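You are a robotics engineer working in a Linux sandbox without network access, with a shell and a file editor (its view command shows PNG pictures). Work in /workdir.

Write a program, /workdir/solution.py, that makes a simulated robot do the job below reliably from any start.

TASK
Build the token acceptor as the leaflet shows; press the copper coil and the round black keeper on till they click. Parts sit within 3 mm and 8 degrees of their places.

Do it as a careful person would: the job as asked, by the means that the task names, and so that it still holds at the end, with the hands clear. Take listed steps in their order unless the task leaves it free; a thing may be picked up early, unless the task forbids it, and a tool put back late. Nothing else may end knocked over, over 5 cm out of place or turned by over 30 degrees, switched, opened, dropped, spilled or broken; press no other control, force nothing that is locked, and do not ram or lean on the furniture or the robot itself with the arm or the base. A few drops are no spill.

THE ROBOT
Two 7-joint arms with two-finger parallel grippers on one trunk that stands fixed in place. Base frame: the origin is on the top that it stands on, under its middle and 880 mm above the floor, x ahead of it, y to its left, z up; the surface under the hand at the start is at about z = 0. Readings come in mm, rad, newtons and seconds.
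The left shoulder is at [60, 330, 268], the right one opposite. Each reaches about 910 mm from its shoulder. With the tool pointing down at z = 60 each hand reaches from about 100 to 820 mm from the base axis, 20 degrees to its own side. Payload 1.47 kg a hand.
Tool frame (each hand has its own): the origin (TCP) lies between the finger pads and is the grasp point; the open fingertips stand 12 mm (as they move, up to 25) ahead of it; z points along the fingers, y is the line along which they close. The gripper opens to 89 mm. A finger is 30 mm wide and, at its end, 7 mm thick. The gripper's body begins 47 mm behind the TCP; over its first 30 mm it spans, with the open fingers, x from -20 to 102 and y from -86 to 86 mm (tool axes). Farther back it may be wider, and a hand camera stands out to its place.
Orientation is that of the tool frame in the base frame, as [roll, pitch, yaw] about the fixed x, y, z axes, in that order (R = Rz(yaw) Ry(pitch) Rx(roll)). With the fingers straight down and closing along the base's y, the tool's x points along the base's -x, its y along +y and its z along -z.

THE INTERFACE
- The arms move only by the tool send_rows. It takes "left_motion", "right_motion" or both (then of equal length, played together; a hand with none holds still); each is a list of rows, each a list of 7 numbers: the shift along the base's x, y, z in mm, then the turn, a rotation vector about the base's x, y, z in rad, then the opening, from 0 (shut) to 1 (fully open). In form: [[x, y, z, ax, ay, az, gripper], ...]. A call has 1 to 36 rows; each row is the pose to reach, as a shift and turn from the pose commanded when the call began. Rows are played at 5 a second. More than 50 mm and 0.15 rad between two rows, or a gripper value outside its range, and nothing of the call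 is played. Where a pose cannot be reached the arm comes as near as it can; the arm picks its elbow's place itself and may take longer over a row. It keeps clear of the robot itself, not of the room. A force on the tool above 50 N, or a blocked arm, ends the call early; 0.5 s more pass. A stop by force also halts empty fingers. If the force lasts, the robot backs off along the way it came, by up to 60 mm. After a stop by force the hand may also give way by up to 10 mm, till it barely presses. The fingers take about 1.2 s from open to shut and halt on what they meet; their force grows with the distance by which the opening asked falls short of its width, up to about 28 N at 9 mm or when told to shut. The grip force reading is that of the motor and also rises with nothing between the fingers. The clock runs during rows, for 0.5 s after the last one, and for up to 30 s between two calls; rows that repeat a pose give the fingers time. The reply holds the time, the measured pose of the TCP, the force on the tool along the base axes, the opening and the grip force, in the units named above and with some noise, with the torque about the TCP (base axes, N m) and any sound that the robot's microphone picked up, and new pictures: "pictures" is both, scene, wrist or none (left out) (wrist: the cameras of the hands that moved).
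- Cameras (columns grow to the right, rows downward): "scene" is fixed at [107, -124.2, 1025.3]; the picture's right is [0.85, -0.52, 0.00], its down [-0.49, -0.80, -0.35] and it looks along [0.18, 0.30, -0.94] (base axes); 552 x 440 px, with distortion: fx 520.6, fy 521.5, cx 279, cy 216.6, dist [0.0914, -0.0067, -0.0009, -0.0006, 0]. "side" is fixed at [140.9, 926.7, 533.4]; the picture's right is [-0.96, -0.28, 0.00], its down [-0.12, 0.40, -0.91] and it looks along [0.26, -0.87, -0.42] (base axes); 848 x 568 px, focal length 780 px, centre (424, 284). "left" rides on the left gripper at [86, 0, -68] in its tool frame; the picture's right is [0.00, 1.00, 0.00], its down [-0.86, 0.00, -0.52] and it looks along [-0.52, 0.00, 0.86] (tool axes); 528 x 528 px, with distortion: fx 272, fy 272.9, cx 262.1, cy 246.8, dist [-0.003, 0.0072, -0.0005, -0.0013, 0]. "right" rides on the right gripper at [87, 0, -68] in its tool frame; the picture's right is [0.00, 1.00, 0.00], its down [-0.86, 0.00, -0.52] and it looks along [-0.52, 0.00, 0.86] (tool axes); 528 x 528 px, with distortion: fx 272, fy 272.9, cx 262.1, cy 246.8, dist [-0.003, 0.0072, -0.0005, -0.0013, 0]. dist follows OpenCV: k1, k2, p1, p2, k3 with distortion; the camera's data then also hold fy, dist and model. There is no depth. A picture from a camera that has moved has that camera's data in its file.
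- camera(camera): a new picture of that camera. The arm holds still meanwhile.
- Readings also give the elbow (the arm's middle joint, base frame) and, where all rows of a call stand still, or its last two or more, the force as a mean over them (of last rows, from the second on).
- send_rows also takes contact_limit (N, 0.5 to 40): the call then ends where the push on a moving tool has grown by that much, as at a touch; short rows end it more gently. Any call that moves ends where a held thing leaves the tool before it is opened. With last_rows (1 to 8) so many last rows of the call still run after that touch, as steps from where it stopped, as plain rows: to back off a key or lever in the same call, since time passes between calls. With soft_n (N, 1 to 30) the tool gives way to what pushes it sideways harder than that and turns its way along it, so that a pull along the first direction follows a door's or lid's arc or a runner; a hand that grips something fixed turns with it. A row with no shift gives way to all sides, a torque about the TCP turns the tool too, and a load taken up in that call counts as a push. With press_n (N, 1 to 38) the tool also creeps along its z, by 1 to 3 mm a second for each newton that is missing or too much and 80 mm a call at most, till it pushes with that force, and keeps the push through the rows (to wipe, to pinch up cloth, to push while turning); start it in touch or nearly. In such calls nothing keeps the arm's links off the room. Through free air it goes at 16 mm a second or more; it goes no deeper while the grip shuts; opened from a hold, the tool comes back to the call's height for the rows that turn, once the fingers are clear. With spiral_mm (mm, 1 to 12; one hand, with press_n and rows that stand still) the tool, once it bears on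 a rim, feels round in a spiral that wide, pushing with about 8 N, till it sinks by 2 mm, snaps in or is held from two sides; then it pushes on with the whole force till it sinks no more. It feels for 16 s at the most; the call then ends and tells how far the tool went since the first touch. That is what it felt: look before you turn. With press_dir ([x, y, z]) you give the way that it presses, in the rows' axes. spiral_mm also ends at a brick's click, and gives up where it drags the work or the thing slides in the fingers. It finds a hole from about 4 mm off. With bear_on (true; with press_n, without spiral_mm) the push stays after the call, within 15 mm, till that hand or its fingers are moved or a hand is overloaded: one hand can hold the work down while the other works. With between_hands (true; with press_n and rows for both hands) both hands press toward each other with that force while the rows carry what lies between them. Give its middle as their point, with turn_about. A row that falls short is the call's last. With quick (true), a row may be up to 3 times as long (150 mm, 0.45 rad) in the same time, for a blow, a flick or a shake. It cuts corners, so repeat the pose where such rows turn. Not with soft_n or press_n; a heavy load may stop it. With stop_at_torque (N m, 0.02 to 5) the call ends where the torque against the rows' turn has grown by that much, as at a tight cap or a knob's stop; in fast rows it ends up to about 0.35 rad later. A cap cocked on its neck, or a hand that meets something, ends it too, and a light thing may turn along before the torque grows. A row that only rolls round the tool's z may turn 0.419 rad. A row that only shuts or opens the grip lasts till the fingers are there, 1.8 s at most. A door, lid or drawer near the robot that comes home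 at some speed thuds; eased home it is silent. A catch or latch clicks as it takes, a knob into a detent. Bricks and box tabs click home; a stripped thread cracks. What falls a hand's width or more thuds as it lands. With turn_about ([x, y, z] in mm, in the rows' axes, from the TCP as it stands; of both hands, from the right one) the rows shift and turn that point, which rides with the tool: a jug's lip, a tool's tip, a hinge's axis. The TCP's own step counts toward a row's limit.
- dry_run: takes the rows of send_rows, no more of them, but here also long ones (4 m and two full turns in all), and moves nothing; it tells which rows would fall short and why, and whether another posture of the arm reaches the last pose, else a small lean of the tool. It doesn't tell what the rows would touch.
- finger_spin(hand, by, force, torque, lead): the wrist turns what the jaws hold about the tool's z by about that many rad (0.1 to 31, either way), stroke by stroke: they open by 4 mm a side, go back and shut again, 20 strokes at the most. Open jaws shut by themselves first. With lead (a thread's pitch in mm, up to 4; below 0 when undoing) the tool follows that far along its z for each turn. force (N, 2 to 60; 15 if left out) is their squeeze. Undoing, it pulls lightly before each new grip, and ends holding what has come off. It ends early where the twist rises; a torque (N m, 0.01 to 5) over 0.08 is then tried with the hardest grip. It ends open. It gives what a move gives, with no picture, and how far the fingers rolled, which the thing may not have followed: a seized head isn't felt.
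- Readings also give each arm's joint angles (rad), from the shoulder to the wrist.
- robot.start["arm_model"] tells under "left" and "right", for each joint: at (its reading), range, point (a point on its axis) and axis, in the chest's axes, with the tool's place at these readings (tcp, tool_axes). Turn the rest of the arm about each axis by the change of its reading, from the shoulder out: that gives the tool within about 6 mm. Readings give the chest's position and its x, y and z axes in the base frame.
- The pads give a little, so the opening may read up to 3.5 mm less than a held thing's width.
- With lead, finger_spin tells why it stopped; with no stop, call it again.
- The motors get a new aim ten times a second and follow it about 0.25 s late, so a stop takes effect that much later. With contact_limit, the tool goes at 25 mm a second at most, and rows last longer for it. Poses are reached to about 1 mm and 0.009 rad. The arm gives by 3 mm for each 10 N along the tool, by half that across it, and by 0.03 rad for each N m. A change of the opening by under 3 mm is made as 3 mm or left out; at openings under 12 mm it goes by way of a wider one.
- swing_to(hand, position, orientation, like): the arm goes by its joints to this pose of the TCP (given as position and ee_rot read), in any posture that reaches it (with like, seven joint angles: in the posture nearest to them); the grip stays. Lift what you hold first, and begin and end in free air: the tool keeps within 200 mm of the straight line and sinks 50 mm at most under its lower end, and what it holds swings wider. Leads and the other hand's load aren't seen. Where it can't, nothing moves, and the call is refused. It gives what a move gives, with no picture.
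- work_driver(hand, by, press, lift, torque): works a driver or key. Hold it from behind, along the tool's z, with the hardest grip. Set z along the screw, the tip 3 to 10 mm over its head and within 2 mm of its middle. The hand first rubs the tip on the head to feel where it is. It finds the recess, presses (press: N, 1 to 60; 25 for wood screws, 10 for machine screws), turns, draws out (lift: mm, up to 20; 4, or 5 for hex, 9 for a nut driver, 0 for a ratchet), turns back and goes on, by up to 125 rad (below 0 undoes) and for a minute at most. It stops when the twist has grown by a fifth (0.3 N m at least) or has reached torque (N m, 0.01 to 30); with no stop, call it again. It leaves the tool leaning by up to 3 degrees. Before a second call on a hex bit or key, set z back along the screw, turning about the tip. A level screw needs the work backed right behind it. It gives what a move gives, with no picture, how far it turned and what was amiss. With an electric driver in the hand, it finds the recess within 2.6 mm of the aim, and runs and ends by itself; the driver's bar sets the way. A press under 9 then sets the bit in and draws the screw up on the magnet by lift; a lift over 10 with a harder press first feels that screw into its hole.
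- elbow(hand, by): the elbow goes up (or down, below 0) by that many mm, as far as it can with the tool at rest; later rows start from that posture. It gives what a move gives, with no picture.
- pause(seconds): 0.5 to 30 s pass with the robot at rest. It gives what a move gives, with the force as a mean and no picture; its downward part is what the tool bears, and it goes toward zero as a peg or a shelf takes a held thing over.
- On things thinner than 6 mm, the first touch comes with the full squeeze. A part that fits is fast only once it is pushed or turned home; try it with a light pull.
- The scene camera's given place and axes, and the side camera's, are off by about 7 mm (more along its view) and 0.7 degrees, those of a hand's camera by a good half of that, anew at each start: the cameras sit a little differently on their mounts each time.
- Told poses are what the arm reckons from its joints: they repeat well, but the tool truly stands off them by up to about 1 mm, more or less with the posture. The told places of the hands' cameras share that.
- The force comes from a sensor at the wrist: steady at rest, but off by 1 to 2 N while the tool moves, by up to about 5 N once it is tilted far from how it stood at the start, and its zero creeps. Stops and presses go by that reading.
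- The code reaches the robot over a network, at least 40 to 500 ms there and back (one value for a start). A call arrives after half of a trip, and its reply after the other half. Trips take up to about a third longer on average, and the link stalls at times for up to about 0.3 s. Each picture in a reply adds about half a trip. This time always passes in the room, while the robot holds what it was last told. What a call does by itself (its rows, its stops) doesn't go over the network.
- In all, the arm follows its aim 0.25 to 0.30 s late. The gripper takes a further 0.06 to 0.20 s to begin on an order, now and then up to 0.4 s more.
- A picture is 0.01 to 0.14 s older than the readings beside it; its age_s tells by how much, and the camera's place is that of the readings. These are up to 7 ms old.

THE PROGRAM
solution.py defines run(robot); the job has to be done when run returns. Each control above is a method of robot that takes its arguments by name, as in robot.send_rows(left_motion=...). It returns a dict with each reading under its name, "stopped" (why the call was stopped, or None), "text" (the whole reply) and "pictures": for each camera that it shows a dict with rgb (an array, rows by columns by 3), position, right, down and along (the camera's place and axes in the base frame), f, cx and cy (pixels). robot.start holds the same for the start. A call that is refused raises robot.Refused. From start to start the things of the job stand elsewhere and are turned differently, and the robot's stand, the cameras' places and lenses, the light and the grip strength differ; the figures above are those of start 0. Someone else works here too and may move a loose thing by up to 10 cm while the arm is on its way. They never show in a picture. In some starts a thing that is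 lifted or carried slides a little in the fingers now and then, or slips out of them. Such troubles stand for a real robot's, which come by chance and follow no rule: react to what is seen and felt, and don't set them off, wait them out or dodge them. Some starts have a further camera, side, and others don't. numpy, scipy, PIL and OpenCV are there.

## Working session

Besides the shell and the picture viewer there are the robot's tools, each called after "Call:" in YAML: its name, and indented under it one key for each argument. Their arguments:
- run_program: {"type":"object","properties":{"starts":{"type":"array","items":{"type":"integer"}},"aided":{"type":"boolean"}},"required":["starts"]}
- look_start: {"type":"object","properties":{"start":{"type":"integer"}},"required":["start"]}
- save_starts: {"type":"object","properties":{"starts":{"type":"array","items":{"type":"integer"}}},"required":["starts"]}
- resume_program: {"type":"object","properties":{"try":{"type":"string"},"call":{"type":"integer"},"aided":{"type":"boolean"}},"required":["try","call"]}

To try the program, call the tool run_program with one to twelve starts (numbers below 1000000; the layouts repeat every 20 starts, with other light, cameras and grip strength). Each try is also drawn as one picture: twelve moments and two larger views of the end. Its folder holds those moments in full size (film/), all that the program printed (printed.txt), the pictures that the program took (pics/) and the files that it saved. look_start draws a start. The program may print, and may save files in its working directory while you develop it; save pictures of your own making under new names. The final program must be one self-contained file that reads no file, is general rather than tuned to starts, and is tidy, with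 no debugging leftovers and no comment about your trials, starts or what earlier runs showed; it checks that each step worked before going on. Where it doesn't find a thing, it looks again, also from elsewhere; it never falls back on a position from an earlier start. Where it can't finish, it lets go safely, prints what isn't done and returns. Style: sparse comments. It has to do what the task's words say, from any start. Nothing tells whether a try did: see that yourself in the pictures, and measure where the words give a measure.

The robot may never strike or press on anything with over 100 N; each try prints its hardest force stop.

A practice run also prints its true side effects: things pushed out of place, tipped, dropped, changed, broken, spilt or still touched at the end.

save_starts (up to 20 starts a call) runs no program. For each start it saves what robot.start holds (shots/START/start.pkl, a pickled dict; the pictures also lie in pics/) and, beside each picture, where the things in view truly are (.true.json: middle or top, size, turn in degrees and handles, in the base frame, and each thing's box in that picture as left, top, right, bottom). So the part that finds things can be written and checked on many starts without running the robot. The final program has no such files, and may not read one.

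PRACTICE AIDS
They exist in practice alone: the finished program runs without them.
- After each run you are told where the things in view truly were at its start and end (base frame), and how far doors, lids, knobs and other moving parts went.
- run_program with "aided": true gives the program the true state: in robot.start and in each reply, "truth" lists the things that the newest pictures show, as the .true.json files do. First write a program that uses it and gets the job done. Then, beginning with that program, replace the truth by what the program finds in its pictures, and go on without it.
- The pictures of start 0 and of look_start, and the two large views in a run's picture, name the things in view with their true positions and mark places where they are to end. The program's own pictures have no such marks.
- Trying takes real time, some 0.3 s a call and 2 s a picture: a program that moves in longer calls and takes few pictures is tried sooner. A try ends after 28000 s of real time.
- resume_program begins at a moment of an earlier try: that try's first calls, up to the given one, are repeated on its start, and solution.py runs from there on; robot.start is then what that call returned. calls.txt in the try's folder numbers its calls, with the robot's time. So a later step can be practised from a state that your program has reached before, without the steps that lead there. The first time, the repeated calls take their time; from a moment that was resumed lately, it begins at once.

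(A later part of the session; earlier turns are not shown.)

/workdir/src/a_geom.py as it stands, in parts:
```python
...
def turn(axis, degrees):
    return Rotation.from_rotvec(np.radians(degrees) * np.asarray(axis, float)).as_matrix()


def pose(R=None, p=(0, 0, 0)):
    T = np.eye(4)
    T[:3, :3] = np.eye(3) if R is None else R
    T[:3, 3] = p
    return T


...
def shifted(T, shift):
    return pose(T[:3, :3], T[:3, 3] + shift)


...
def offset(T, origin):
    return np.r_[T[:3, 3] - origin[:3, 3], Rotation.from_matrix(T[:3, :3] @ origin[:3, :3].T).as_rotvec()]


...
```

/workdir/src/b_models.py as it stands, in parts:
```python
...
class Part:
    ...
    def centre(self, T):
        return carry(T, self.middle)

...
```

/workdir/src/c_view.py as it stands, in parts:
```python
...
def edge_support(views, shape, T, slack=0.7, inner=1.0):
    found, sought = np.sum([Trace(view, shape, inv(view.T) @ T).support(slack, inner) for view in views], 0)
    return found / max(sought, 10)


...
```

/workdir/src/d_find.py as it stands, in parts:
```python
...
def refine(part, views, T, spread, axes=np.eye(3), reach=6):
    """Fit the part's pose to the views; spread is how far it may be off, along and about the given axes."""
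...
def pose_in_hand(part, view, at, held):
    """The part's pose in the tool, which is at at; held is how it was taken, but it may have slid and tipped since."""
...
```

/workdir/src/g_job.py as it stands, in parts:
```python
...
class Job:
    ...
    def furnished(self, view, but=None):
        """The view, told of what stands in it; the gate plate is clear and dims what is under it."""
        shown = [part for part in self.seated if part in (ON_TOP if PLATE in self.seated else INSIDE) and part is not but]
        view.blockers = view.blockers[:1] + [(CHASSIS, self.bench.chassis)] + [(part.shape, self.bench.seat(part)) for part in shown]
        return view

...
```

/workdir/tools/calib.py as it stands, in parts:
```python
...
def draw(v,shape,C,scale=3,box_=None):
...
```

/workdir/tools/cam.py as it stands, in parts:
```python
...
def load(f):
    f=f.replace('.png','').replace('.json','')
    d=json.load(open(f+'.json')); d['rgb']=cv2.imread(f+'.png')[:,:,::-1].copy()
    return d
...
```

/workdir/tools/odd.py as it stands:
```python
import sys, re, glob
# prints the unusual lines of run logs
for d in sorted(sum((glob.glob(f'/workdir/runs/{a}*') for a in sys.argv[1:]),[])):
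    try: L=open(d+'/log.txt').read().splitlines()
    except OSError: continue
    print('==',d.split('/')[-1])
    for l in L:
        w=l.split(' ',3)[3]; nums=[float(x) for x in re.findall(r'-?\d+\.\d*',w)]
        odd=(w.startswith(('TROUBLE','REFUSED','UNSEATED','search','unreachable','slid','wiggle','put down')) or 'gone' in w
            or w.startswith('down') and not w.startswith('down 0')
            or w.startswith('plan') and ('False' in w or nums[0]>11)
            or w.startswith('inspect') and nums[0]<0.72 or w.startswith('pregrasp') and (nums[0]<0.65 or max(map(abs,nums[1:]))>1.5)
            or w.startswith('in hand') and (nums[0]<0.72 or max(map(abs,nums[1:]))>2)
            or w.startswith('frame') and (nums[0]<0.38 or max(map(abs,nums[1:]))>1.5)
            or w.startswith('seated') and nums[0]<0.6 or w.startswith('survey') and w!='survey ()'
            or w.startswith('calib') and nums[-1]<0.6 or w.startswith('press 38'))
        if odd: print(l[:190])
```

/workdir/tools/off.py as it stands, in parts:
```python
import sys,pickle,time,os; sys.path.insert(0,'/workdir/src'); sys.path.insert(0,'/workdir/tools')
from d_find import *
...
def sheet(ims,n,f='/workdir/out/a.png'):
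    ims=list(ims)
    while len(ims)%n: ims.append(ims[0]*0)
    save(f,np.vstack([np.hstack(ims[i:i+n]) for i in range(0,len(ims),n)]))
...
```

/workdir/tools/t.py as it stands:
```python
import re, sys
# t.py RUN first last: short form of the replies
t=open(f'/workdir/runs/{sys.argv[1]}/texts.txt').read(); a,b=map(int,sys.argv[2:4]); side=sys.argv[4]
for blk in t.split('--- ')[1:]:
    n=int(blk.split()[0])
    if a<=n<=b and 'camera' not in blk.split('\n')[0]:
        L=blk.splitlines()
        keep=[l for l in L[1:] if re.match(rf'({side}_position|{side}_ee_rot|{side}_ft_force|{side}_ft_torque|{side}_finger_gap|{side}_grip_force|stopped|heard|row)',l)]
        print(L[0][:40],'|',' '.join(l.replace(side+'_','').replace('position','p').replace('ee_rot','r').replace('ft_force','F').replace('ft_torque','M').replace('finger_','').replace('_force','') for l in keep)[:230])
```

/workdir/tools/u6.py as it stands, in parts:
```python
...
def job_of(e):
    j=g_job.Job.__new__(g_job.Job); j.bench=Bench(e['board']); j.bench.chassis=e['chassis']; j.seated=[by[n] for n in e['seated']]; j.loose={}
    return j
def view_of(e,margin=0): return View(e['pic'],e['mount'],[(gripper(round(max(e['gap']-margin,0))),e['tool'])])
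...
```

Call:
run_program:
  starts: [1,3,4,5,6,8]
  aided: true

```text
start 1: the program ran to its end; ended at 726 s after 315 calls; force stops 0; side effects: none; picture: runs/017_start1/film.png
truly, at the start (base frame, mm): token rail middle [219.0, 96.0, 18.0], turned -89.0 degrees; slug magnet middle [149.0, 9.0, 8.0], turned 142.0 degrees; weighing rocker middle [342.0, 115.0, 17.0], turned -62.0 degrees; credit switch middle [353.0, -295.0, 6.0], turned -12.0 degrees; gate plate middle [392.0, -164.0, 22.0], turned 107.0 degrees; return lever middle [381.0, 14.0, 18.0], turned -32.0 degrees; lockout coil middle [296.0, 136.0, 8.0], turned -82.0 degrees; lever keeper middle [265.0, -200.0, 20.0], turned 178.0 degrees; token acceptor chassis middle [255.0, -78.0, 49.0], turned -90.0 degrees; token acceptor work board middle [320.0, -80.0, 6.0], turned -90.0 degrees; order card middle [445.0, -60.0, 541.0], turned -180.0 degrees; sponge middle [454.0, -160.0, 556.0]; token acceptor leaflet middle [589.0, 107.0, 133.0], turned -90.0 degrees; counter zero key middle [492.0, -288.0, 33.0], slid to -0.0 (shut 0.0, open 3.0); token counter weighing pan middle [570.0, -270.0, 85.0], slid to 0.0 (shut -2.0, open 24.0); token counter switch middle [485.0, -323.0, 29.0], turned to -0.0 degrees (shut 0.0, open 40.0)
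truly, at the end (base frame, mm): token rail middle [229.0, -58.0, 47.0], turned -102.0 degrees; slug magnet middle [283.0, -76.0, 49.0], turned 90.0 degrees; weighing rocker middle [265.0, -38.0, 48.0], turned -90.0 degrees; credit switch middle [352.0, -384.0, 19.0], turned -40.0 degrees; gate plate middle [392.0, -164.0, 22.0], turned 107.0 degrees; return lever middle [381.0, 14.0, 18.0], turned -32.0 degrees; lockout coil middle [282.0, -108.0, 49.0], turned -83.0 degrees; lever keeper middle [265.0, -200.0, 20.0], turned 178.0 degrees; weighing tray middle [230.0, 620.0, 6.0], turned -90.0 degrees; wash card middle [230.0, -630.0, 1.0], turned -175.0 degrees; wash card middle [360.0, -620.0, 1.0], turned -98.0 degrees; ticket printer switch middle [460.0, -612.0, 78.0], turned to 40.0 degrees (shut 0.0, open 40.0); print key middle [502.0, -570.0, 98.0], slid to -0.0 (shut 0.0, open 3.0); sealer time dial middle [526.0, 430.0, 27.0], turned to 0.0 degrees (shut 0.0, open 180.0); token counter switch middle [485.0, -323.0, 29.0], turned to -0.0 degrees (shut 0.0, open 40.0); counter zero key middle [492.0, -288.0, 33.0], slid to -0.0 (shut 0.0, open 3.0)
truly, parts that move: counter zero key slides from 0 (shut) to 3 (open) mm: -0 at the start, -0 to -0 on the way, -0 at the end; token counter weighing pan slides from -2 (shut) to 24 (open) mm: 0 at the start, 0 to 0 on the way, 0 at the end; token counter switch turns from 0 (shut) to 40 (open) degrees: -0 at the start, -0 to -0 on the way, -0 at the end; sealer time dial turns from 0 (shut) to 180 (open) degrees: 0 at the start, 0 to 0 on the way, 0 at the end; sealer arm turns from 0 (shut) to 20 (open) degrees: -0 at the start, -0 to -0 on the way, -0 at the end; ticket printer switch turns from 0 (shut) to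 40 (open) degrees: 40 at the start, 40 to 40 on the way, 40 at the end; print key slides from 0 (shut) to 3 (open) mm: -0 at the start, -0 to -0 on the way, -0 at the end; ticket printer lid turns from 0 (shut) to 100 (open) degrees: -0 at the start, -0 to -0 on the way, -0 at the end
Stopped: the credit switch could not be fitted. Not fitted: credit switch, gate plate, return lever, lever keeper

start 3: the program ran to its end; ended at 492 s after 217 calls; force stops 0; side effects: none; picture: runs/017_start3/film.png
truly, at the start (base frame, mm): token rail middle [237.0, -221.0, 18.0], turned 102.0 degrees; slug magnet middle [263.0, -291.0, 8.0], turned 27.0 degrees; weighing rocker middle [351.0, -65.0, 19.0], turned -115.0 degrees; credit switch middle [359.0, -287.0, 11.0], turned -120.0 degrees; gate plate middle [412.0, -170.0, 22.0], turned -94.0 degrees; return lever middle [386.0, 65.0, 18.0], turned 138.0 degrees; lockout coil middle [386.0, 157.0, 8.0], turned 151.0 degrees; lever keeper middle [288.0, -250.0, 20.0], turned 175.0 degrees; token acceptor chassis middle [255.0, -78.0, 49.0], turned -90.0 degrees; counter zero key middle [492.0, -288.0, 33.0], slid to -0.0 (shut 0.0, open 3.0); token counter switch middle [485.0, -323.0, 29.0], turned to -0.0 degrees (shut 0.0, open 40.0); token acceptor work board middle [320.0, -80.0, 6.0], turned -90.0 degrees; order card middle [445.0, -60.0, 541.0], turned -180.0 degrees; token counter weighing pan middle [570.0, -270.0, 85.0], slid to 0.0 (shut -2.0, open 24.0); sponge middle [468.0, -193.0, 556.0]; token acceptor leaflet middle [590.0, 90.0, 133.0], turned -90.0 degrees
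truly, at the end (base frame, mm): token rail middle [229.0, -57.0, 47.0], turned 78.0 degrees; slug magnet middle [283.0, -76.0, 49.0], turned 90.0 degrees; weighing rocker middle [264.0, -38.0, 48.0], turned -89.0 degrees; credit switch middle [245.0, -114.0, 47.0], turned -90.0 degrees; gate plate middle [255.0, -80.0, 69.0], turned -90.0 degrees; return lever middle [254.0, -147.0, 69.0], turned -90.0 degrees; lockout coil middle [282.0, -108.0, 49.0], turned 68.0 degrees; lever keeper middle [291.0, -136.0, 82.0], turned -154.0 degrees; weighing tray middle [230.0, 620.0, 6.0], turned -90.0 degrees; wash card middle [230.0, -630.0, 1.0], turned -175.0 degrees; wash card middle [360.0, -620.0, 1.0], turned -98.0 degrees; ticket printer switch middle [460.0, -612.0, 78.0], turned to 40.0 degrees (shut 0.0, open 40.0); print key middle [502.0, -570.0, 98.0], slid to -0.0 (shut 0.0, open 3.0); sealer time dial middle [526.0, 430.0, 27.0], turned to -0.0 degrees (shut 0.0, open 180.0); token counter switch middle [485.0, -323.0, 29.0], turned to -0.0 degrees (shut 0.0, open 40.0); counter zero key middle [492.0, -288.0, 33.0], slid to -0.0 (shut 0.0, open 3.0)
truly, parts that move: counter zero key slides from 0 (shut) to 3 (open) mm: -0 at the start, -0 to -0 on the way, -0 at the end; token counter switch turns from 0 (shut) to 40 (open) degrees: -0 at the start, -0 to -0 on the way, -0 at the end; token counter weighing pan slides from -2 (shut) to 24 (open) mm: 0 at the start, 0 to 0 on the way, 0 at the end; sealer time dial turns from 0 (shut) to 180 (open) degrees: -0 at the start, -0 to -0 on the way, -0 at the end; sealer arm turns from 0 (shut) to 20 (open) degrees: -0 at the start, -0 to -0 on the way, -0 at the end; ticket printer switch turns from 0 (shut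) to 40 (open) degrees: 40 at the start, 40 to 40 on the way, 40 at the end; print key slides from 0 (shut) to 3 (open) mm: -0 at the start, -0 to -0 on the way, -0 at the end; ticket printer lid turns from 0 (shut) to 100 (open) degrees: -0 at the start, -0 to -0 on the way, -0 at the end
The token acceptor is built.

start 4: the program ran to its end; ended at 478 s after 227 calls; force stops 0; side effects: none; picture: runs/017_start4/film.png
truly, at the start (base frame, mm): token rail middle [141.0, 18.0, 12.0], turned 136.0 degrees; slug magnet middle [265.0, -263.0, 20.0], turned -142.0 degrees; weighing rocker middle [394.0, 144.0, 7.0], turned 87.0 degrees; credit switch middle [300.0, -217.0, 18.0], turned 9.0 degrees; gate plate middle [412.0, -170.0, 22.0], turned -94.0 degrees; return lever middle [417.0, -68.0, 18.0], turned 90.0 degrees; lockout coil middle [321.0, 160.0, 8.0], turned 135.0 degrees; lever keeper middle [357.0, -298.0, 8.0], turned -122.0 degrees; order card middle [445.0, -60.0, 541.0], turned -180.0 degrees; sponge middle [450.0, -181.0, 556.0]; token acceptor chassis middle [255.0, -78.0, 49.0], turned -90.0 degrees; ink pad middle [587.0, -174.0, 548.0], turned -90.0 degrees; token acceptor work board middle [320.0, -80.0, 6.0], turned -90.0 degrees; token acceptor leaflet middle [590.0, 90.0, 133.0], turned -90.0 degrees; peg tray middle [600.0, -35.0, 555.0], turned -90.0 degrees; bag of socks middle [550.0, 113.0, 549.0]
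truly, at the end (base frame, mm): token rail middle [229.0, -59.0, 47.0], turned 78.0 degrees; slug magnet middle [283.0, -76.0, 49.0], turned -90.0 degrees; weighing rocker middle [264.0, -38.0, 48.0], turned -90.0 degrees; credit switch middle [245.0, -114.0, 47.0], turned -90.0 degrees; gate plate middle [255.0, -80.0, 69.0], turned -90.0 degrees; return lever middle [255.0, -147.0, 69.0], turned -90.0 degrees; lockout coil middle [282.0, -108.0, 49.0], turned 106.0 degrees; lever keeper middle [291.0, -136.0, 82.0], turned -153.0 degrees; weighing tray middle [230.0, 620.0, 6.0], turned -90.0 degrees; wash card middle [230.0, -630.0, 1.0], turned -175.0 degrees; wash card middle [360.0, -620.0, 1.0], turned -98.0 degrees; ticket printer switch middle [460.0, -612.0, 78.0], turned to 40.0 degrees (shut 0.0, open 40.0); print key middle [502.0, -570.0, 98.0], slid to -0.0 (shut 0.0, open 3.0); sealer time dial middle [526.0, 430.0, 27.0], turned to -0.0 degrees (shut 0.0, open 180.0); token counter switch middle [485.0, -323.0, 29.0], turned to -0.0 degrees (shut 0.0, open 40.0); counter zero key middle [492.0, -288.0, 33.0], slid to -0.0 (shut 0.0, open 3.0)
truly, parts that move: sealer time dial turns from 0 (shut) to 180 (open) degrees: -0 at the start, -0 to -0 on the way, -0 at the end; sealer arm turns from 0 (shut) to 20 (open) degrees: -0 at the start, -0 to -0 on the way, -0 at the end; counter zero key slides from 0 (shut) to 3 (open) mm: -0 at the start, -0 to -0 on the way, -0 at the end; token counter switch turns from 0 (shut) to 40 (open) degrees: -0 at the start, -0 to -0 on the way, -0 at the end; token counter weighing pan slides from -2 (shut) to 24 (open) mm: 0 at the start, 0 to 0 on the way, 0 at the end; ticket printer switch turns from 0 (shut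) to 40 (open) degrees: 40 at the start, 40 to 40 on the way, 40 at the end; print key slides from 0 (shut) to 3 (open) mm: -0 at the start, -0 to -0 on the way, -0 at the end; ticket printer lid turns from 0 (shut) to 100 (open) degrees: -0 at the start, -0 to -0 on the way, -0 at the end
The token acceptor is built.

start 5: the program ran to its end; ended at 441 s after 296 calls; force stops 0; side effects: none; picture: runs/017_start5/film.png
truly, at the start (base frame, mm): token rail middle [157.0, -256.0, 16.0], turned -9.0 degrees; slug magnet middle [150.0, -165.0, 8.0], turned 62.0 degrees; weighing rocker middle [423.0, 23.0, 19.0], turned -14.0 degrees; credit switch middle [342.0, -296.0, 6.0], turned 42.0 degrees; gate plate middle [412.0, -170.0, 22.0], turned -94.0 degrees; return lever middle [349.0, -41.0, 18.0], turned -174.0 degrees; lockout coil middle [379.0, 135.0, 8.0], turned 134.0 degrees; lever keeper middle [412.0, -289.0, 8.0], turned -28.0 degrees; token acceptor chassis middle [255.0, -78.0, 49.0], turned -90.0 degrees; order card middle [445.0, -60.0, 541.0], turned -180.0 degrees; token acceptor work board middle [320.0, -80.0, 6.0], turned -90.0 degrees; counter zero key middle [492.0, -288.0, 33.0], slid to -0.0 (shut 0.0, open 3.0); token counter switch middle [485.0, -323.0, 29.0], turned to -0.0 degrees (shut 0.0, open 40.0); token counter weighing pan middle [570.0, -270.0, 85.0], slid to 0.0 (shut -2.0, open 24.0); token acceptor leaflet middle [597.0, 111.0, 133.0], turned -89.0 degrees; print key middle [502.0, -570.0, 98.0], slid to -0.0 (shut 0.0, open 3.0)
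truly, at the end (base frame, mm): token rail middle [157.0, -256.0, 16.0], turned -9.0 degrees; slug magnet middle [283.0, -76.0, 49.0], turned -36.0 degrees; weighing rocker middle [265.0, -38.0, 48.0], turned -90.0 degrees; credit switch middle [342.0, -296.0, 6.0], turned 42.0 degrees; gate plate middle [412.0, -170.0, 22.0], turned -94.0 degrees; return lever middle [349.0, -41.0, 18.0], turned -174.0 degrees; lockout coil middle [379.0, 135.0, 8.0], turned 134.0 degrees; lever keeper middle [412.0, -289.0, 8.0], turned -28.0 degrees; weighing tray middle [230.0, 620.0, 6.0], turned -90.0 degrees; wash card middle [230.0, -630.0, 1.0], turned -175.0 degrees; wash card middle [360.0, -620.0, 1.0], turned -98.0 degrees; ticket printer switch middle [460.0, -612.0, 78.0], turned to 40.0 degrees (shut 0.0, open 40.0); print key middle [502.0, -570.0, 98.0], slid to -0.0 (shut 0.0, open 3.0); sealer time dial middle [526.0, 430.0, 27.0], turned to 0.0 degrees (shut 0.0, open 180.0); token counter switch middle [485.0, -323.0, 29.0], turned to -0.0 degrees (shut 0.0, open 40.0); ticket printer lid middle [577.0, -570.0, 101.0], turned to -0.0 degrees (shut 0.0, open 100.0)
truly, parts that move: counter zero key slides from 0 (shut) to 3 (open) mm: -0 at the start, -0 to -0 on the way, -0 at the end; token counter switch turns from 0 (shut) to 40 (open) degrees: -0 at the start, -0 to -0 on the way, -0 at the end; token counter weighing pan slides from -2 (shut) to 24 (open) mm: 0 at the start, 0 to 0 on the way, 0 at the end; print key slides from 0 (shut) to 3 (open) mm: -0 at the start, -0 to -0 on the way, -0 at the end; sealer time dial turns from 0 (shut) to 180 (open) degrees: 0 at the start, 0 to 0 on the way, 0 at the end; sealer arm turns from 0 (shut) to 20 (open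) degrees: -0 at the start, -0 to -0 on the way, -0 at the end; ticket printer switch turns from 0 (shut) to 40 (open) degrees: 40 at the start, 40 to 40 on the way, 40 at the end; ticket printer lid turns from 0 (shut) to 100 (open) degrees: -0 at the start, -0 to -0 on the way, -0 at the end
Stopped: the token rail could not be fitted. Not fitted: token rail, lockout coil, credit switch, gate plate, return lever, lever keeper

start 6: the program ran to its end; ended at 1566 s after 635 calls; force stops 0; side effects: none; picture: runs/017_start6/film.png
truly, at the start (base frame, mm): token rail middle [147.0, 69.0, 13.0], turned -133.0 degrees; slug magnet middle [146.0, -154.0, 11.0], turned 80.0 degrees; weighing rocker middle [260.0, 189.0, 19.0], turned 11.0 degrees; credit switch middle [344.0, -182.0, 12.0], turned -89.0 degrees; gate plate middle [412.0, -70.0, 22.0], turned -94.0 degrees; return lever middle [436.0, 165.0, 18.0], turned 159.0 degrees; lockout coil middle [342.0, 234.0, 8.0], turned -157.0 degrees; lever keeper middle [266.0, -192.0, 8.0], turned -113.0 degrees; order card middle [445.0, 40.0, 541.0], turned -180.0 degrees; token acceptor chassis middle [255.0, 22.0, 49.0], turned -90.0 degrees; token acceptor leaflet middle [591.0, 178.0, 133.0], turned -89.0 degrees; token acceptor work board middle [320.0, 20.0, 6.0], turned -90.0 degrees; peg tray middle [600.0, 65.0, 555.0], turned -90.0 degrees; bag of socks middle [550.0, 213.0, 549.0]; token counter weighing pan middle [570.0, -170.0, 85.0], slid to 0.0 (shut -2.0, open 24.0); counter zero key middle [492.0, -188.0, 33.0], slid to -0.0 (shut 0.0, open 3.0)
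truly, at the end (base frame, mm): token rail middle [229.0, 42.0, 47.0], turned 78.0 degrees; slug magnet middle [283.0, 24.0, 49.0], turned 90.0 degrees; weighing rocker middle [265.0, 62.0, 48.0], turned -89.0 degrees; credit switch middle [245.0, -14.0, 47.0], turned -90.0 degrees; gate plate middle [258.0, 21.0, 79.0], turned -93.0 degrees; return lever middle [436.0, 165.0, 18.0], turned 159.0 degrees; lockout coil middle [282.0, -8.0, 49.0], turned 52.0 degrees; lever keeper middle [266.0, -192.0, 8.0], turned -113.0 degrees; wash card middle [230.0, -530.0, 1.0], turned -175.0 degrees; wash card middle [360.0, -520.0, 1.0], turned -98.0 degrees; ticket printer switch middle [460.0, -512.0, 78.0], turned to 40.0 degrees (shut 0.0, open 40.0); print key middle [502.0, -470.0, 98.0], slid to -0.0 (shut 0.0, open 3.0); sealer time dial middle [526.0, 530.0, 27.0], turned to 0.0 degrees (shut 0.0, open 180.0); weighing tray middle [230.0, 720.0, 6.0], turned -90.0 degrees; ticket printer lid middle [577.0, -470.0, 101.0], turned to -0.0 degrees (shut 0.0, open 100.0); token counter switch middle [485.0, -223.0, 29.0], turned to -0.0 degrees (shut 0.0, open 40.0)
truly, parts that move: token counter weighing pan slides from -2 (shut) to 24 (open) mm: 0 at the start, 0 to 0 on the way, 0 at the end; counter zero key slides from 0 (shut) to 3 (open) mm: -0 at the start, -0 to -0 on the way, -0 at the end; sealer time dial turns from 0 (shut) to 180 (open) degrees: 0 at the start, 0 to 0 on the way, 0 at the end; sealer arm turns from 0 (shut) to 20 (open) degrees: -0 at the start, -0 to -0 on the way, -0 at the end; token counter switch turns from 0 (shut) to 40 (open) degrees: -0 at the start, -0 to -0 on the way, -0 at the end; ticket printer switch turns from 0 (shut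) to 40 (open) degrees: 40 at the start, 40 to 40 on the way, 40 at the end; print key slides from 0 (shut) to 3 (open) mm: -0 at the start, -0 to -0 on the way, -0 at the end; ticket printer lid turns from 0 (shut) to 100 (open) degrees: -0 at the start, -0 to -0 on the way, -0 at the end
Stopped: the gate plate could not be fitted. Not fitted: gate plate, return lever, lever keeper

start 8: the program ran to its end; ended at 580 s after 230 calls; force stops 0; side effects: none; picture: runs/017_start8/film.png
truly, at the start (base frame, mm): token rail middle [140.0, -154.0, 6.0], turned -52.0 degrees; slug magnet middle [155.0, -234.0, 11.0], turned 91.0 degrees; weighing rocker middle [303.0, 89.0, 19.0], turned 44.0 degrees; credit switch middle [298.0, -265.0, 18.0], turned -168.0 degrees; gate plate middle [401.0, -105.0, 22.0], turned -11.0 degrees; return lever middle [414.0, 34.0, 18.0], turned -132.0 degrees; lockout coil middle [370.0, 103.0, 20.0], turned 82.0 degrees; lever keeper middle [315.0, -195.0, 20.0], turned -119.0 degrees; order card middle [445.0, -60.0, 541.0], turned -180.0 degrees; token acceptor chassis middle [255.0, -78.0, 49.0], turned -90.0 degrees; token acceptor work board middle [320.0, -80.0, 6.0], turned -90.0 degrees; token counter weighing pan middle [570.0, -270.0, 85.0], slid to 0.0 (shut -2.0, open 24.0); counter zero key middle [492.0, -288.0, 33.0], slid to -0.0 (shut 0.0, open 3.0); token counter switch middle [485.0, -323.0, 29.0], turned to -0.0 degrees (shut 0.0, open 40.0); token acceptor leaflet middle [601.0, 123.0, 133.0], turned -90.0 degrees; face towel middle [542.0, 358.0, 543.0], its own corners [[399.0, 506.0, 543.0], [392.0, 235.0, 543.0], [668.0, 220.0, 543.0], [675.0, 491.0, 543.0]], 100% lying open
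truly, at the end (base frame, mm): token rail middle [229.0, -58.0, 47.0], turned -102.0 degrees; slug magnet middle [283.0, -76.0, 49.0], turned 90.0 degrees; weighing rocker middle [264.0, -38.0, 48.0], turned -90.0 degrees; credit switch middle [245.0, -114.0, 47.0], turned -90.0 degrees; gate plate middle [255.0, -80.0, 69.0], turned -90.0 degrees; return lever middle [254.0, -147.0, 69.0], turned -90.0 degrees; lockout coil middle [282.0, -108.0, 49.0], turned 52.0 degrees; lever keeper middle [291.0, -136.0, 82.0], turned -59.0 degrees; weighing tray middle [230.0, 620.0, 6.0], turned -90.0 degrees; wash card middle [230.0, -630.0, 1.0], turned -175.0 degrees; wash card middle [360.0, -620.0, 1.0], turned -98.0 degrees; sealer time dial middle [526.0, 430.0, 27.0], turned to 0.0 degrees (shut 0.0, open 180.0); token counter switch middle [485.0, -323.0, 29.0], turned to -0.0 degrees (shut 0.0, open 40.0); ticket printer lid middle [577.0, -570.0, 101.0], turned to -0.0 degrees (shut 0.0, open 100.0); counter zero key middle [492.0, -288.0, 33.0], slid to -0.0 (shut 0.0, open 3.0); sealer arm middle [580.0, 619.0, 148.0], turned to -0.0 degrees (shut 0.0, open 20.0)
truly, parts that move: token counter weighing pan slides from -2 (shut) to 24 (open) mm: 0 at the start, 0 to 0 on the way, 0 at the end; counter zero key slides from 0 (shut) to 3 (open) mm: -0 at the start, -0 to -0 on the way, -0 at the end; token counter switch turns from 0 (shut) to 40 (open) degrees: -0 at the start, -0 to -0 on the way, -0 at the end; sealer time dial turns from 0 (shut) to 180 (open) degrees: 0 at the start, 0 to 0 on the way, 0 at the end; sealer arm turns from 0 (shut) to 20 (open) degrees: -0 at the start, -0 to -0 on the way, -0 at the end; print key slides from 0 (shut) to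 3 (open) mm: -0 at the start, -0 to -0 on the way, -0 at the end; ticket printer lid turns from 0 (shut) to 100 (open) degrees: -0 at the start, -0 to -0 on the way, -0 at the end
The token acceptor is built.
```

```bash
cd /workdir; python tools/odd.py 017_start3 017_start4 017_start8; echo; sed -n '/checkpoint/h; /credit switch/,$p' runs/017_start1/log.txt | cut -c1-175 | head -70
```

```text
== 017_start3
98 226s p29 in hand 0.69 [0.  0.1 0.1][-0.  -0.1  0. ]
103 237s p29 down 1 [ 0.1  0.2 10.1][-0.1 -0.3  0.3] True
104 240s p29 down 2 [ 0.7 -1.8 11.2][ 0.   0.2 -0.1] True
105 246s p29 down 3 [-0.7  1.   0.6][ 0.   0.1 -0.1] True
132 306s p34 down 1 [0.2 0.  8.8][-0.1  0.4 -0. ] True
133 310s p34 down 2 [ 0.3  1.3 10.7][ 0.1 -0.3 -0. ] True
134 314s p34 down 3 [ 0.1 -0.8  5.4][ 0.1  0.1 -0.2] True
135 318s p34 wiggle 0 [ 0.2 -1.2 -0.6][ 0.1  0.1 -0.2] False
148 334s p42 inspect gate plate gone
154 340s p45 search gate plate right [ 367.86 -169.38   12.62]
209 476s p60 seated lever keeper 0.51 [ 0.6 -0.2 -0. ][-0.8 -0.4  0. ]
215 487s p61 seated lever keeper 0.46 [ 0.7 -0.1 -0. ][-1.  -0.3 -0. ]
== 017_start4
42 102s p14 down 1 [-0.2  0.2 -0. ][0.1 0.  0.2] True
122 270s p33 pregrasp -0.12 [-0.1  0.1  0. ][ 0. -0. -0.]
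122 270s p33 TROUBLE the credit switch is not where it was
130 284s p35 inspect credit switch gone
137 291s p38 search credit switch right [ 217.24 -219.81   18.53]
195 413s p57 in hand 0.71 [-0.1  0.2  0.7][ 0.5 -0.   0.1]
219 463s p63 seated lever keeper 0.59 [-0.5 -0.7  0. ][ 0.3 -0.4 -0. ]
225 473s p64 seated lever keeper 0.55 [ 0.3 -0.2  0. ][-0.1 -0.2 -0. ]
== 017_start8
31 87s p12 plan slug magnet False 9.78 right 16 31.00 -42.35 24.00 69.99 44.00 [ 8.    0.   30.99]
38 110s p13 put down [-0.  -0.3 -0.1][0.  0.2 0.1] None
56 156s p17 down 1 [-0.6 -0.   3.5][ 0. -0.  0.] True
57 160s p17 down 2 [1.7 0.2 5. ][ 0.  -0.1  0. ] True
58 165s p17 down 3 [-0.7 -0.2 -0.8][ 0.  -0.1  0. ] False
80 220s p22 down 1 [ 0.1  0.5 10.5][ 0.  -0.2  0.1] True
81 224s p22 down 2 [ 0.1 -1.7 12. ][ 0.1 -0.2  0.1] True
82 230s p22 down 3 [-0.   0.6 -0.7][ 0.   0.3 -0.5] False
106 285s p27 down 1 [ 0.8  0.7 10.5][-0.1  0.  -0. ] True
107 289s p27 down 2 [-0.2  0.7 10.4][-0.1  0.  -0. ] True
108 294s p27 down 3 [-0.1 -0.2 -0.6][ 0.3 -0.1  0. ] True
125 335s p32 in hand 0.70 [-0.   0.  -0.6][-0.  -0.1  0. ]
156 410s p37 down 1 [0.2 0.3 0.3][-0.3  0.2  0.3] True
221 560s p58 seated lever keeper 0.57 [-0.4 -0.5  0. ][-0.  -0.3 -0. ]
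228 575s p59 seated lever keeper 0.47 [ 0.2 -0.3 -0. ][-0.3 -0.1 -0. ]

113 238s p32 inspect credit switch 1.02 ([ 348.96 -292.68    6.73] [ 0. -0.  1.])
114 238s p32 plan credit switch True 9.40 right 16 21.00 -18.87 0.04 -138.52 0.00 [-10.     0.    22.49]
116 244s p33 pregrasp -0.13 [-0.1  0.3  0. ][-0.   0.  -0.1]
116 244s p33 TROUBLE the credit switch is not where it was
124 258s p35 inspect credit switch gone
131 265s p38 search credit switch right [ 304.01 -330.67    6.5 ]
136 279s p40 inspect credit switch 1.02 ([ 304.37 -330.68    6.87] [ 0. -0.  1.])
139 284s p40 plan credit switch True 6.09 left 16 31.00 54.82 0.06 -22.52 0.00 [-10.     0.    21.49]
140 286s p40 TROUBLE the left arm did not get there (stopped (left hand): the arm was blocked; the commanded pose is now the measured one)
146 297s p42 inspect credit switch 0.82 ([ 304.46 -330.69    6.72] [-0. -0. -1.])
147 297s p42 plan credit switch False 41.02 right 16 31.00 -13.98 24.00 69.54 59.00 [10.    0.   22.99]
149 304s p43 pregrasp 0.79 [ 0.3 -0.1 -0. ][-0.  -0.1 -0.2]
150 308s p43 at pick [-0.3  0.3  0.5][-0.2 -0.1 -0. ] None
151 310s p43 grip 16.10 16
154 320s p43 put down [-0.4 -0.2  0.5][-0.2 -0.1  0. ] None
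160 333s p45 inspect credit switch 0.89 ([ 350.23 -380.85   15.65] [ 1. -0. -0.])
161 333s p45 plan credit switch False 6.39 right 16 31.00 -112.34 24.00 67.46 59.00 [-10.     0.    21.99]
164 341s p46 pregrasp 1.00 [ 0.2  0.2 -0. ][0.  0.  0.5]
165 346s p46 at pick [ 0.  -0.8  0.2][-0.1  0.1  0.1] None
166 347s p46 grip 16.10 16
168 356s p46 TROUBLE the right arm did not get there (out of reach)
171 367s p46 put down [-0.4  0.3  0.2][ 0.2 -0.   0.3] None
180 383s p48 inspect credit switch 0.91 ([ 349.89 -380.65   15.62] [1. 0. 0.])
181 383s p48 plan credit switch False 6.44 right 16 31.00 -113.40 24.00 67.46 59.00 [-10.     0.    21.99]
184 391s p49 pregrasp 1.00 [ 0.6  0.2 -0. ][-0.  -0.   0.6]
185 396s p49 at pick [-0.2  0.2  0.2][0.1 0.1 0. ] None
186 397s p49 grip 16.10 16
188 406s p49 TROUBLE the right arm did not get there (out of reach)
191 417s p49 put down [-0.1  0.1  0.3][0. 0. 0.] None
200 433s p51 inspect credit switch 0.91 ([ 349.88 -380.9    15.62] [ 1. -0.  0.])
201 433s p51 plan credit switch False 6.47 right 16 31.00 -113.99 24.00 67.46 59.00 [-10.     0.    21.99]
204 441s p52 pregrasp 1.01 [ 0.1 -0.1 -0. ][ 0.  -0.   0.7]
205 446s p52 at pick [-0.1 -0.4 -0.6][-0.  -0.   0.1] None
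206 447s p52 grip 16.10 16
208 456s p52 TROUBLE the right arm did not get there (out of reach)
211 467s p52 put down [-0.3 -0.5 -0. ][ 0.1  0.  -0.1] None
220 483s p54 inspect credit switch 0.91 ([ 349.62 -381.69   15.54] [ 1. -0.  0.])
221 483s p54 plan credit switch False 6.50 right 16 31.00 -114.59 24.00 67.46 59.00 [-10.     0.    21.99]
224 491s p55 pregrasp 1.00 [ 0.2  0.  -0. ][-0.  -0.   0.7]
225 495s p55 at pick [ 0.2 -0.3 -0. ][-0.1  0.1 -0.1] None
226 497s p55 grip 16.10 16
228 506s p55 TROUBLE the right arm did not get there (out of reach)
231 517s p55 put down [-0.  -0.2  0.9][ 0.2 -0.3  0.2] None
240 533s p57 inspect credit switch 0.91 ([ 350.62 -381.32   15.66] [ 1. -0.  0.])
241 533s p57 plan credit switch False 6.54 right 16 31.00 -115.35 24.00 67.46 59.00 [-10.     0.    21.99]
244 541s p58 pregrasp 1.01 [ 0.   0.3 -0. ][0.  0.  0.4]
245 546s p58 at pick [-0.6  0.1  0.7][0.1 0.1 0. ] None
246 547s p58 grip 16.10 16
248 556s p58 TROUBLE the right arm did not get there (out of reach)
251 567s p58 put down [-0.  -0.2 -0.1][ 0. -0.  0.] None
260 583s p60 inspect credit switch 0.91 ([ 350.41 -381.74   15.81] [ 1. -0.  0.])
261 583s p60 plan credit switch False 6.56 right 16 31.00 -115.75 24.00 67.46 59.00 [-10.     0.    21.99]
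264 591s p61 pregrasp 0.99 [ 0.   0.1 -0. ][ 0.  -0.   0.3]
265 596s p61 at pick [-0.4  0.1  0.6][ 0.   0.3 -0.2] None
266 597s p61 grip 16.10 16
268 606s p61 TROUBLE the right arm did not get there (out of reach)
271 617s p61 put down [-0.1  0.2 -0.3][ 0.1 -0.3 -0.1] None
280 633s p63 inspect credit switch 0.92 ([ 350.41 -381.76   15.4 ] [ 1. -0.  0.])
281 633s p63 plan credit switch False 6.60 right 16 31.00 -116.54 24.00 67.46 59.00 [-10.     0.    21.99]
284 642s p64 pregrasp 1.01 [ 0.4  0.3 -0. ][0.  0.  0.3]
285 646s p64 at pick [-0.4  0.2  0.1][ 0.   0.  -0.2] None
286 647s p64 grip 16.10 16
288 656s p64 TROUBLE the right arm did not get there (out of reach)
291 667s p64 put down [ 0.4 -0.3  0.1][ 0.1 -0.2  0.4] None
300 684s p66 inspect credit switch 0.90 ([ 350.91 -382.36   15.97] [1. 0. 0.])
301 684s p66 plan credit switch False 6.56 right 16 31.00 -117.25 24.00 67.31 59.00 [-10.     0.    20.99]
304 692s p67 pregrasp 1.00 [-0.1 -0.1 -0. ][0.  0.  0.3]
305 696s p67 at pick [ 0.3 -0.  -0.2][-0.   0.2  0.1] None
306 698s p67 grip 16.10 16
308 707s p67 TROUBLE the right arm did not get there (out of reach)
```

```bash
cd /workdir && sed -n '/token rail/,$p' runs/017_start5/log.txt | cut -c1-150 | head -20; echo; sed -n '/gate plate/,$p' runs/017_start6/log.txt | cut -c1-150 | head -60
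```

```text
73 183s p22 inspect token rail 0.98 ([ 156.76 -256.69   15.93] [0.31 0.03 0.95])
76 192s p22 unreachable 8.44 left
77 192s p22 unreachable 8.49 left
78 192s p22 unreachable 8.62 left
79 192s p22 unreachable 8.64 left
80 192s p22 unreachable 8.67 left
81 192s p22 unreachable 8.79 left
82 192s p22 unreachable 8.82 left
83 192s p22 unreachable 8.97 left
84 192s p22 unreachable 9.10 left
85 192s p22 unreachable 9.10 left
86 192s p22 unreachable 9.18 left
87 192s p22 unreachable 9.28 left
87 192s p22 TROUBLE no way was found to take the token rail
92 206s p24 inspect token rail 0.99 ([ 157.07 -256.45   16.34] [0.31 0.03 0.95])
95 215s p24 unreachable 8.44 left
96 215s p24 unreachable 8.49 left
97 215s p24 unreachable 8.62 left
98 215s p24 unreachable 8.65 left
99 215s p24 unreachable 8.67 left

156 362s p46 inspect gate plate 0.82 ([411.57 -69.84  12.38] [-0. -0.  1.])
157 362s p46 plan gate plate True 0.64 right 12 27.00 48.14 0.11 28.11 0.00 [-0.    0.   19.92]
159 370s p47 pregrasp 0.86 [-0.2 -0.2  0. ][-0. -0.  0.]
160 374s p47 at pick [-0.5 -0.2 -0.2][ 0.  0. -0.] None
161 376s p47 grip 11.90 12
163 380s p48 in hand 0.76 [ 0.3 -0.5  2. ][0.6 1.1 0.4]
163 380s p48 frame 0.58 [ 0.1 -0.4 -0.1][-0.  0.  0.]
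165 384s p49 in hand 0.75 [ 0.5 -0.7 -1.3][1.2 0.3 0.3]
165 384s p49 frame 0.55 [-0.4  0.2 -0.1][-0.  0.  0.]
169 394s p49 down 0 [-1.   0.6 17.4][ 0.4 -0.2 -0.3] True
170 397s p49 wiggle 0 [-0.9 -0.4 18.1][ 0.1  0.4 -0.1] True
171 402s p49 wiggle 0.70 [-1.7  0.8 11.9][ 1.  -0.3  0.7] True
172 406s p49 wiggle -0.70 [-0.7  1.5 13.3][ 1.   0.1 -0.5] True
173 411s p49 wiggle 1.50 [-1.9  0.4 14.4][ 0.2 -0.2  1.1] True
174 414s p49 wiggle -1.50 [-0.3  1.6 18.1][ 0.6 -0.3 -0.9] True
175 416s p49 wiggle 2.50 [-1.9  0.1 19.3][0.4 0.2 0.7] True
176 420s p49 wiggle -2.50 [ 1.8  2.4 15.7][ 0.1 -0.3 -2.5] True
179 424s p50 frame 0.57 [ 0.2 -0.  -0.2][-0.   0.  -0.1]
179 424s p50 seated gate plate 0.52 [ 1.6 -1.7  0.2][-0.4  7.  -2.1]
181 427s p51 frame 0.61 [-0.2  0.3 -0.2][0.1 0.  0.1]
181 427s p51 seated gate plate 0.27 [ 0.3 -1.9  2.2][ 2.1  6.9 -0. ]
183 433s p52 frame 0.69 [ 0.3 -0.2  0.1][ 0.  0. -0.]
183 433s p52 seated gate plate 0.28 [-3.4 -0.2 -0.3][-4.5  0.8 -1.5]
188 444s p54 inspect gate plate 0.39 ([257.76  20.99  69.7 ] [-0. -0.  1.])
190 449s p55 inspect gate plate 0.27 ([260.39  43.27  65.78] [-0.18 -0.01  0.98])
192 455s p56 inspect gate plate 0.47 ([257.85  21.29  69.34] [-0. -0.  1.])
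194 461s p57 inspect gate plate 0.34 ([258.27  42.45  68.37] [-0.23 -0.04  0.97])
200 469s p60 search gate plate left False
207 487s p63 search gate plate right False
214 506s p66 search gate plate left False
221 523s p69 search gate plate right False
228 542s p72 search gate plate left [257.91  21.    69.49]
232 554s p74 inspect gate plate 0.41 ([257.61  20.85  69.67] [-0. -0.  1.])
234 559s p75 inspect gate plate 0.47 ([258.    21.07  68.72] [-0.01  0.    1.  ])
236 565s p76 inspect gate plate 0.46 ([257.97  21.19  68.98] [-0.  0.  1.])
238 571s p77 inspect gate plate 0.34 ([248.44  18.33  41.56] [-0.  0.  1.])
244 579s p80 search gate plate left False
251 596s p83 search gate plate right False
258 616s p86 search gate plate left False
265 632s p89 search gate plate right False
272 651s p92 search gate plate left [258.    20.89  69.84]
276 663s p94 inspect gate plate 0.41 ([257.65  21.    69.59] [-0. -0.  1.])
278 668s p95 inspect gate plate 0.47 ([257.98  21.11  68.73] [-0.01 -0.    1.  ])
280 674s p96 inspect gate plate 0.45 ([257.9   21.17  68.96] [-0. -0.  1.])
282 680s p97 inspect gate plate 0.34 ([257.87  20.1   70.87] [0.17 0.03 0.98])
288 688s p100 search gate plate left False
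295 706s p103 search gate plate right False
302 726s p106 search gate plate left False
309 743s p109 search gate plate right False
316 762s p112 search gate plate left [258.02  21.13  69.5 ]
320 774s p114 inspect gate plate 0.40 ([257.71  21.01  69.57] [-0.  0.  1.])
322 779s p115 inspect gate plate 0.45 ([258.11  21.22  68.71] [-0.01 -0.    1.  ])
324 785s p116 inspect gate plate 0.45 ([257.92  21.24  69.26] [-0. -0.  1.])
326 791s p117 inspect gate plate 0.35 ([248.42  18.79  41.57] [-0.  0.  1.])
332 799s p120 search gate plate left False
339 816s p123 search gate plate right False
346 835s p126 search gate plate left False
353 852s p129 search gate plate right False
360 871s p132 search gate plate left [258.06  21.02  69.72]
364 883s p134 inspect gate plate 0.40 ([257.82  20.99  69.56] [-0.   -0.01  1.  ])
```

```bash
cd /workdir && python tools/t.py 017_start6 161 178 right; cd tools; export OMP_NUM_THREADS=1 OPENBLAS_NUM_THREADS=1; python - <<'EOF'
from u6 import *
ims=[]
for run,n in (('017_start6',48),('017_start6',49),('017_start6',50)):
    e=pickle.load(open(f'/workdir/runs/{run}/views/{n:03d}.pkl','rb'))
    v=view_of(e,2); print(e['truth']['gate plate'], e['truth']['token acceptor chassis']['centre'],e['chassis'][:3,3])
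    items=[]
    if e['held']:
        name,held=e['held']; T=pose_in_hand(PLATE,v,e['tool'],held); items=[(PLATE.shape,e['tool']@T)]; print(e['tool']@T, offset(T,held))
    ims.append(draw(v,items,(60,90,460,490),1.25))
sheet(ims,3)
EOF
```

```text
161 send_rows {} | p: [411.8, -58.3, 43.8] r: [-3.14, -0.002, 1.496] F: [0.1, 0.5, 1.4] M: [-0.24, 0.13, -0.04] gap: 11.9 grip: 28.1
162 send_rows {} | p: [254.6, 31.3, 128.3] r: [-3.138, -0.004, 1.566] F: [0.6, 0.9, -0.7] M: [-0.13, 0.08, 0.0] gap: 11.9 grip: 27.9
164 send_rows {} | p: [254.9, 32.1, 125.8] r: [3.13, 0.016, 1.574] F: [0.6, 0.9, -0.4] M: [-0.14, 0.07, 0.0] gap: 11.9 grip: 27.8
166 send_rows {} | p: [254.8, 32.1, 120.1] r: [3.105, 0.035, 1.583] F: [1.1, 0.2, 3.0] M: [-0.31, -0.11, 0.04] gap: 11.9 grip: 28.0
167 send_rows {} | p: [255.1, 32.4, 119.4] r: [3.107, 0.032, 1.581] F: [-0.5, 0.9, 4.8] M: [-0.48, -0.11, -0.07] gap: 11.9 grip: 27.8
168 send_rows {} | p: [254.6, 31.9, 119.3] r: [3.103, 0.021, 1.583] F: [0.6, 1.7, 5.1] M: [-0.48, -0.18, 0.04] gap: 11.9 grip: 27.9
169 send_rows {'contact_limit': 4} | p: [253.5, 31.9, 108.6] r: [3.108, 0.019, 1.576] F: [-0.9, 0.8, -0.2] M: [-0.13, 0.06, -0.09] gap: 13.2 grip: 28.1 stopped in row 13 (right hand): the force on the tool changed by as much as was asked; the commanded pose now lies 
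170 send_rows {'contact_limit': 6} | p: [253.8, 31.1, 109.2] r: [3.117, 0.024, 1.578] F: [-1.0, 0.7, 1.7] M: [-0.24, 0.03, -0.11] gap: 13.2 grip: 27.5 stopped in row 11 (right hand): the force on the tool changed by as much as was asked; the commanded pose now lies o
171 send_rows {'contact_limit': 6} | p: [252.5, 31.8, 103.2] r: [3.105, 0.009, 1.592] F: [0.1, 3.3, 0.2] M: [-0.08, 0.05, -0.01] gap: 12.4 grip: 28.1 stopped in row 19 (right hand): the force on the tool changed by as much as was asked; the commanded pose now lies on
172 send_rows {'contact_limit': 6} | p: [254.0, 32.5, 104.6] r: [3.112, 0.009, 1.571] F: [-0.7, 3.9, -1.0] M: [0.09, 0.07, 0.06] gap: 12.4 grip: 27.6 stopped in row 21 (right hand): the force on the tool changed by as much as was asked; the commanded pose now lies on
173 send_rows {'contact_limit': 6} | p: [252.3, 31.8, 105.5] r: [3.108, 0.022, 1.599] F: [0.2, 3.9, -0.5] M: [0.1, 0.08, 0.1] gap: 11.9 grip: 28.2 stopped in row 19 (right hand): the force on the tool changed by as much as was asked; the commanded pose now lies on th
174 send_rows {'contact_limit': 6} | p: [254.2, 32.8, 109.3] r: [3.105, 0.015, 1.564] F: [0.8, 4.4, -1.4] M: [0.08, 0.08, 0.15] gap: 11.9 grip: 27.4 stopped in row 10 (right hand): the force on the tool changed by as much as was asked; the commanded pose now lies on 
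175 send_rows {'contact_limit': 6} | p: [252.6, 31.4, 110.5] r: [3.115, 0.019, 1.593] F: [-1.0, 4.8, -1.2] M: [0.05, 0.18, 0.02] gap: 11.9 grip: 27.6 stopped in row 9 (right hand): the force on the tool changed by as much as was asked; the commanded pose now lies on 
176 send_rows {'contact_limit': 6} | p: [256.6, 33.9, 106.8] r: [3.105, 0.024, 1.536] F: [-0.3, 4.0, -0.3] M: [0.16, 0.06, 0.09] gap: 11.9 grip: 27.6 stopped in row 18 (right hand): the force on the tool changed by as much as was asked; the commanded pose now lies on
177 send_rows {} | p: [257.5, 31.8, 106.7] r: [3.107, 0.033, 1.527] F: [0.4, 0.7, 0.3] M: [-0.11, 0.04, -0.01] gap: 15.1 grip: 0.1
178 send_rows {} | p: [257.3, 31.9, 152.2] r: [3.107, 0.033, 1.527] F: [0.5, 0.7, -0.1] M: [-0.12, 0.06, -0.02] gap: 15.1 grip: 0.1
{'name': 'gate plate', 'centre': [254.0, 20.0, 102.0], 'size': [134.0, 92.0, 19.0], 'yaw': -90.0, 'tilt': 3, 'foot_top_z': [89.0, 115.0]} [255.0, 22.0, 49.0] [254.71  19.86   0.  ]
[[ -0.01   1.     0.01 253.94]
 [ -1.    -0.01  -0.02  19.61]
 [ -0.02  -0.01   1.    95.16]
 [  0.     0.     0.     1.  ]] [ 0.25 -0.53  2.05  0.01  0.02  0.01]
{'name': 'gate plate', 'centre': [255.0, 20.0, 100.0], 'size': [134.0, 92.0, 19.0], 'yaw': -90.0, 'tilt': 2, 'foot_top_z': [87.0, 113.0]} [255.0, 22.0, 49.0] [254.78  19.49   0.  ]
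[[ -0.01   1.     0.02 253.81]
 [ -1.    -0.01   0.    19.91]
 [  0.    -0.02   1.    94.51]
 [  0.     0.     0.     1.  ]] [ 0.51 -1.1   0.65  0.03  0.01  0.01]
{'name': 'gate plate', 'centre': [258.0, 21.0, 79.0], 'size': [134.0, 92.0, 19.0], 'yaw': -93.0, 'tilt': 0, 'foot_top_z': [69.0, 88.0]} [255.0, 22.0, 49.0] [254.4   19.69   0.  ]
```

View /workdir/out/a.png

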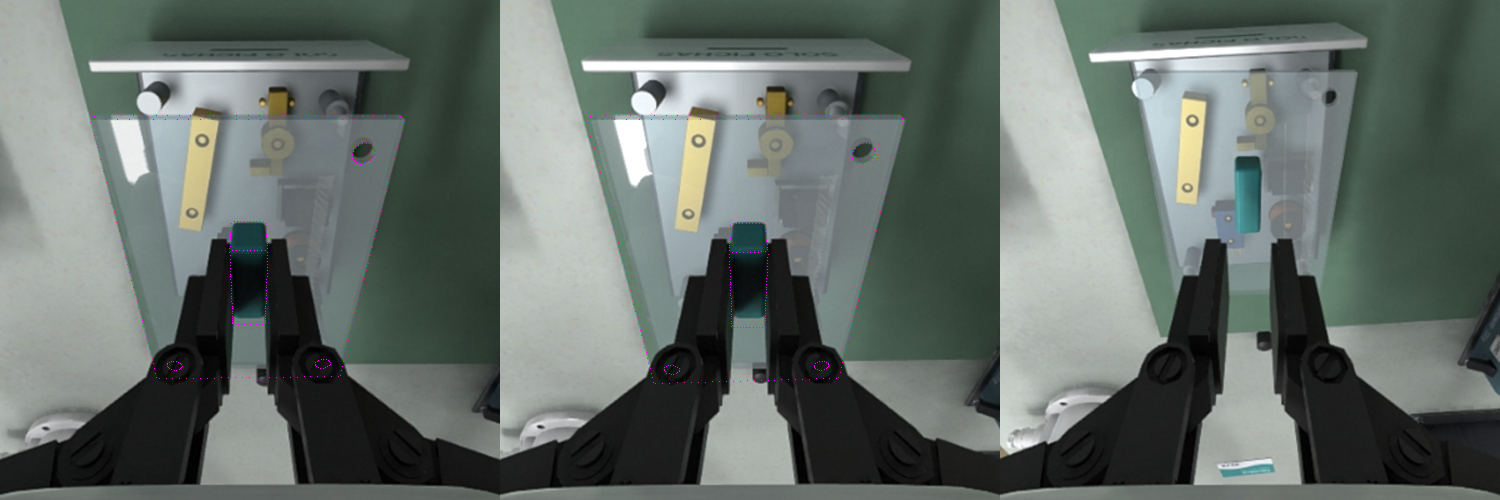

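```bash
cd /workdir/tools; export OMP_NUM_THREADS=1 OPENBLAS_NUM_THREADS=1; cat > /tmp/p1.py <<'EOF'
import sys; sys.path.insert(0,'/workdir/tools')
from u6 import *
e=pickle.load(open('/workdir/runs/017_start6/views/048.pkl','rb')); j=job_of(e); view=j.furnished(view_of(e,2)); at=e['tool']; held=e['held'][1]; part=PLATE
def fitted(start, spread, reach=0):
    T = refine(part, [view], at @ start, spread, at[:3, :3], reach)
    return edge_support([view], part.shape, T, 1.1, 0.5), inv(at) @ T
pivot = pose(p=part.centre(held) * [0, 1, 1]); F=[]
print('plain',fitted(held, (0.15, 0.3, 1.0, 0.01, 0.012, 0.02))[0])
for slide, degrees in itertools.product((-2.5, 0, 2.5, 5, 7.5, 10), (0, -3,3,-7, 7, -15, 15)):
    start = shifted(pivot @ pose(turn(Y, degrees)) @ inv(pivot) @ held, -slide * at[2, :3])
    s,T=fitted(start, (0.5, 0.3, 1.5, 0.01, 0.04, 0.02)); F.append((s,slide,degrees,T))
F.sort(key=lambda f:-f[0]); ims=[]
for s,sl,dg,T in F[:10]: o=offset(T,held); print('%.2f'%s,sl,dg,o[:3],np.degrees(o[3:]),(at@T)[2,3])
ims=[draw(view,[],(130,150,400,420),2.7),draw(view,[(part.shape,at@F[0][3])],(130,150,400,420),2.7)]
sheet(ims,2)
EOF
python /tmp/p1.py
```

```text
plain 0.759105595390908
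0.77 0 3 [ 0.37 -0.59  2.36] [0.72 1.58 0.5 ] 94.85183556569032
0.77 2.5 3 [ 0.39 -0.59  2.46] [0.76 1.69 0.52] 94.7514095132695
0.77 5 0 [ 0.36 -0.59  2.47] [0.77 1.63 0.52] 94.74273251297001
0.77 2.5 0 [ 0.35 -0.58  2.38] [0.75 1.55 0.51] 94.82867055706362
0.77 0 7 [ 0.47 -0.6   2.54] [0.76 1.91 0.51] 94.6708341181263
0.77 0 -3 [ 0.31 -0.56  2.22] [0.68 1.34 0.47] 94.99139018130063
0.77 0 0 [ 0.34 -0.57  2.26] [0.7  1.43 0.48] 94.95239008425858
0.77 2.5 7 [ 0.47 -0.6   2.6 ] [0.76 1.96 0.52] 94.61019551689144
0.77 -2.5 3 [ 0.35 -0.57  2.22] [0.67 1.44 0.47] 94.98686905363365
0.77 2.5 -3 [ 0.32 -0.57  2.29] [0.72 1.4  0.49] 94.9194951215575
```

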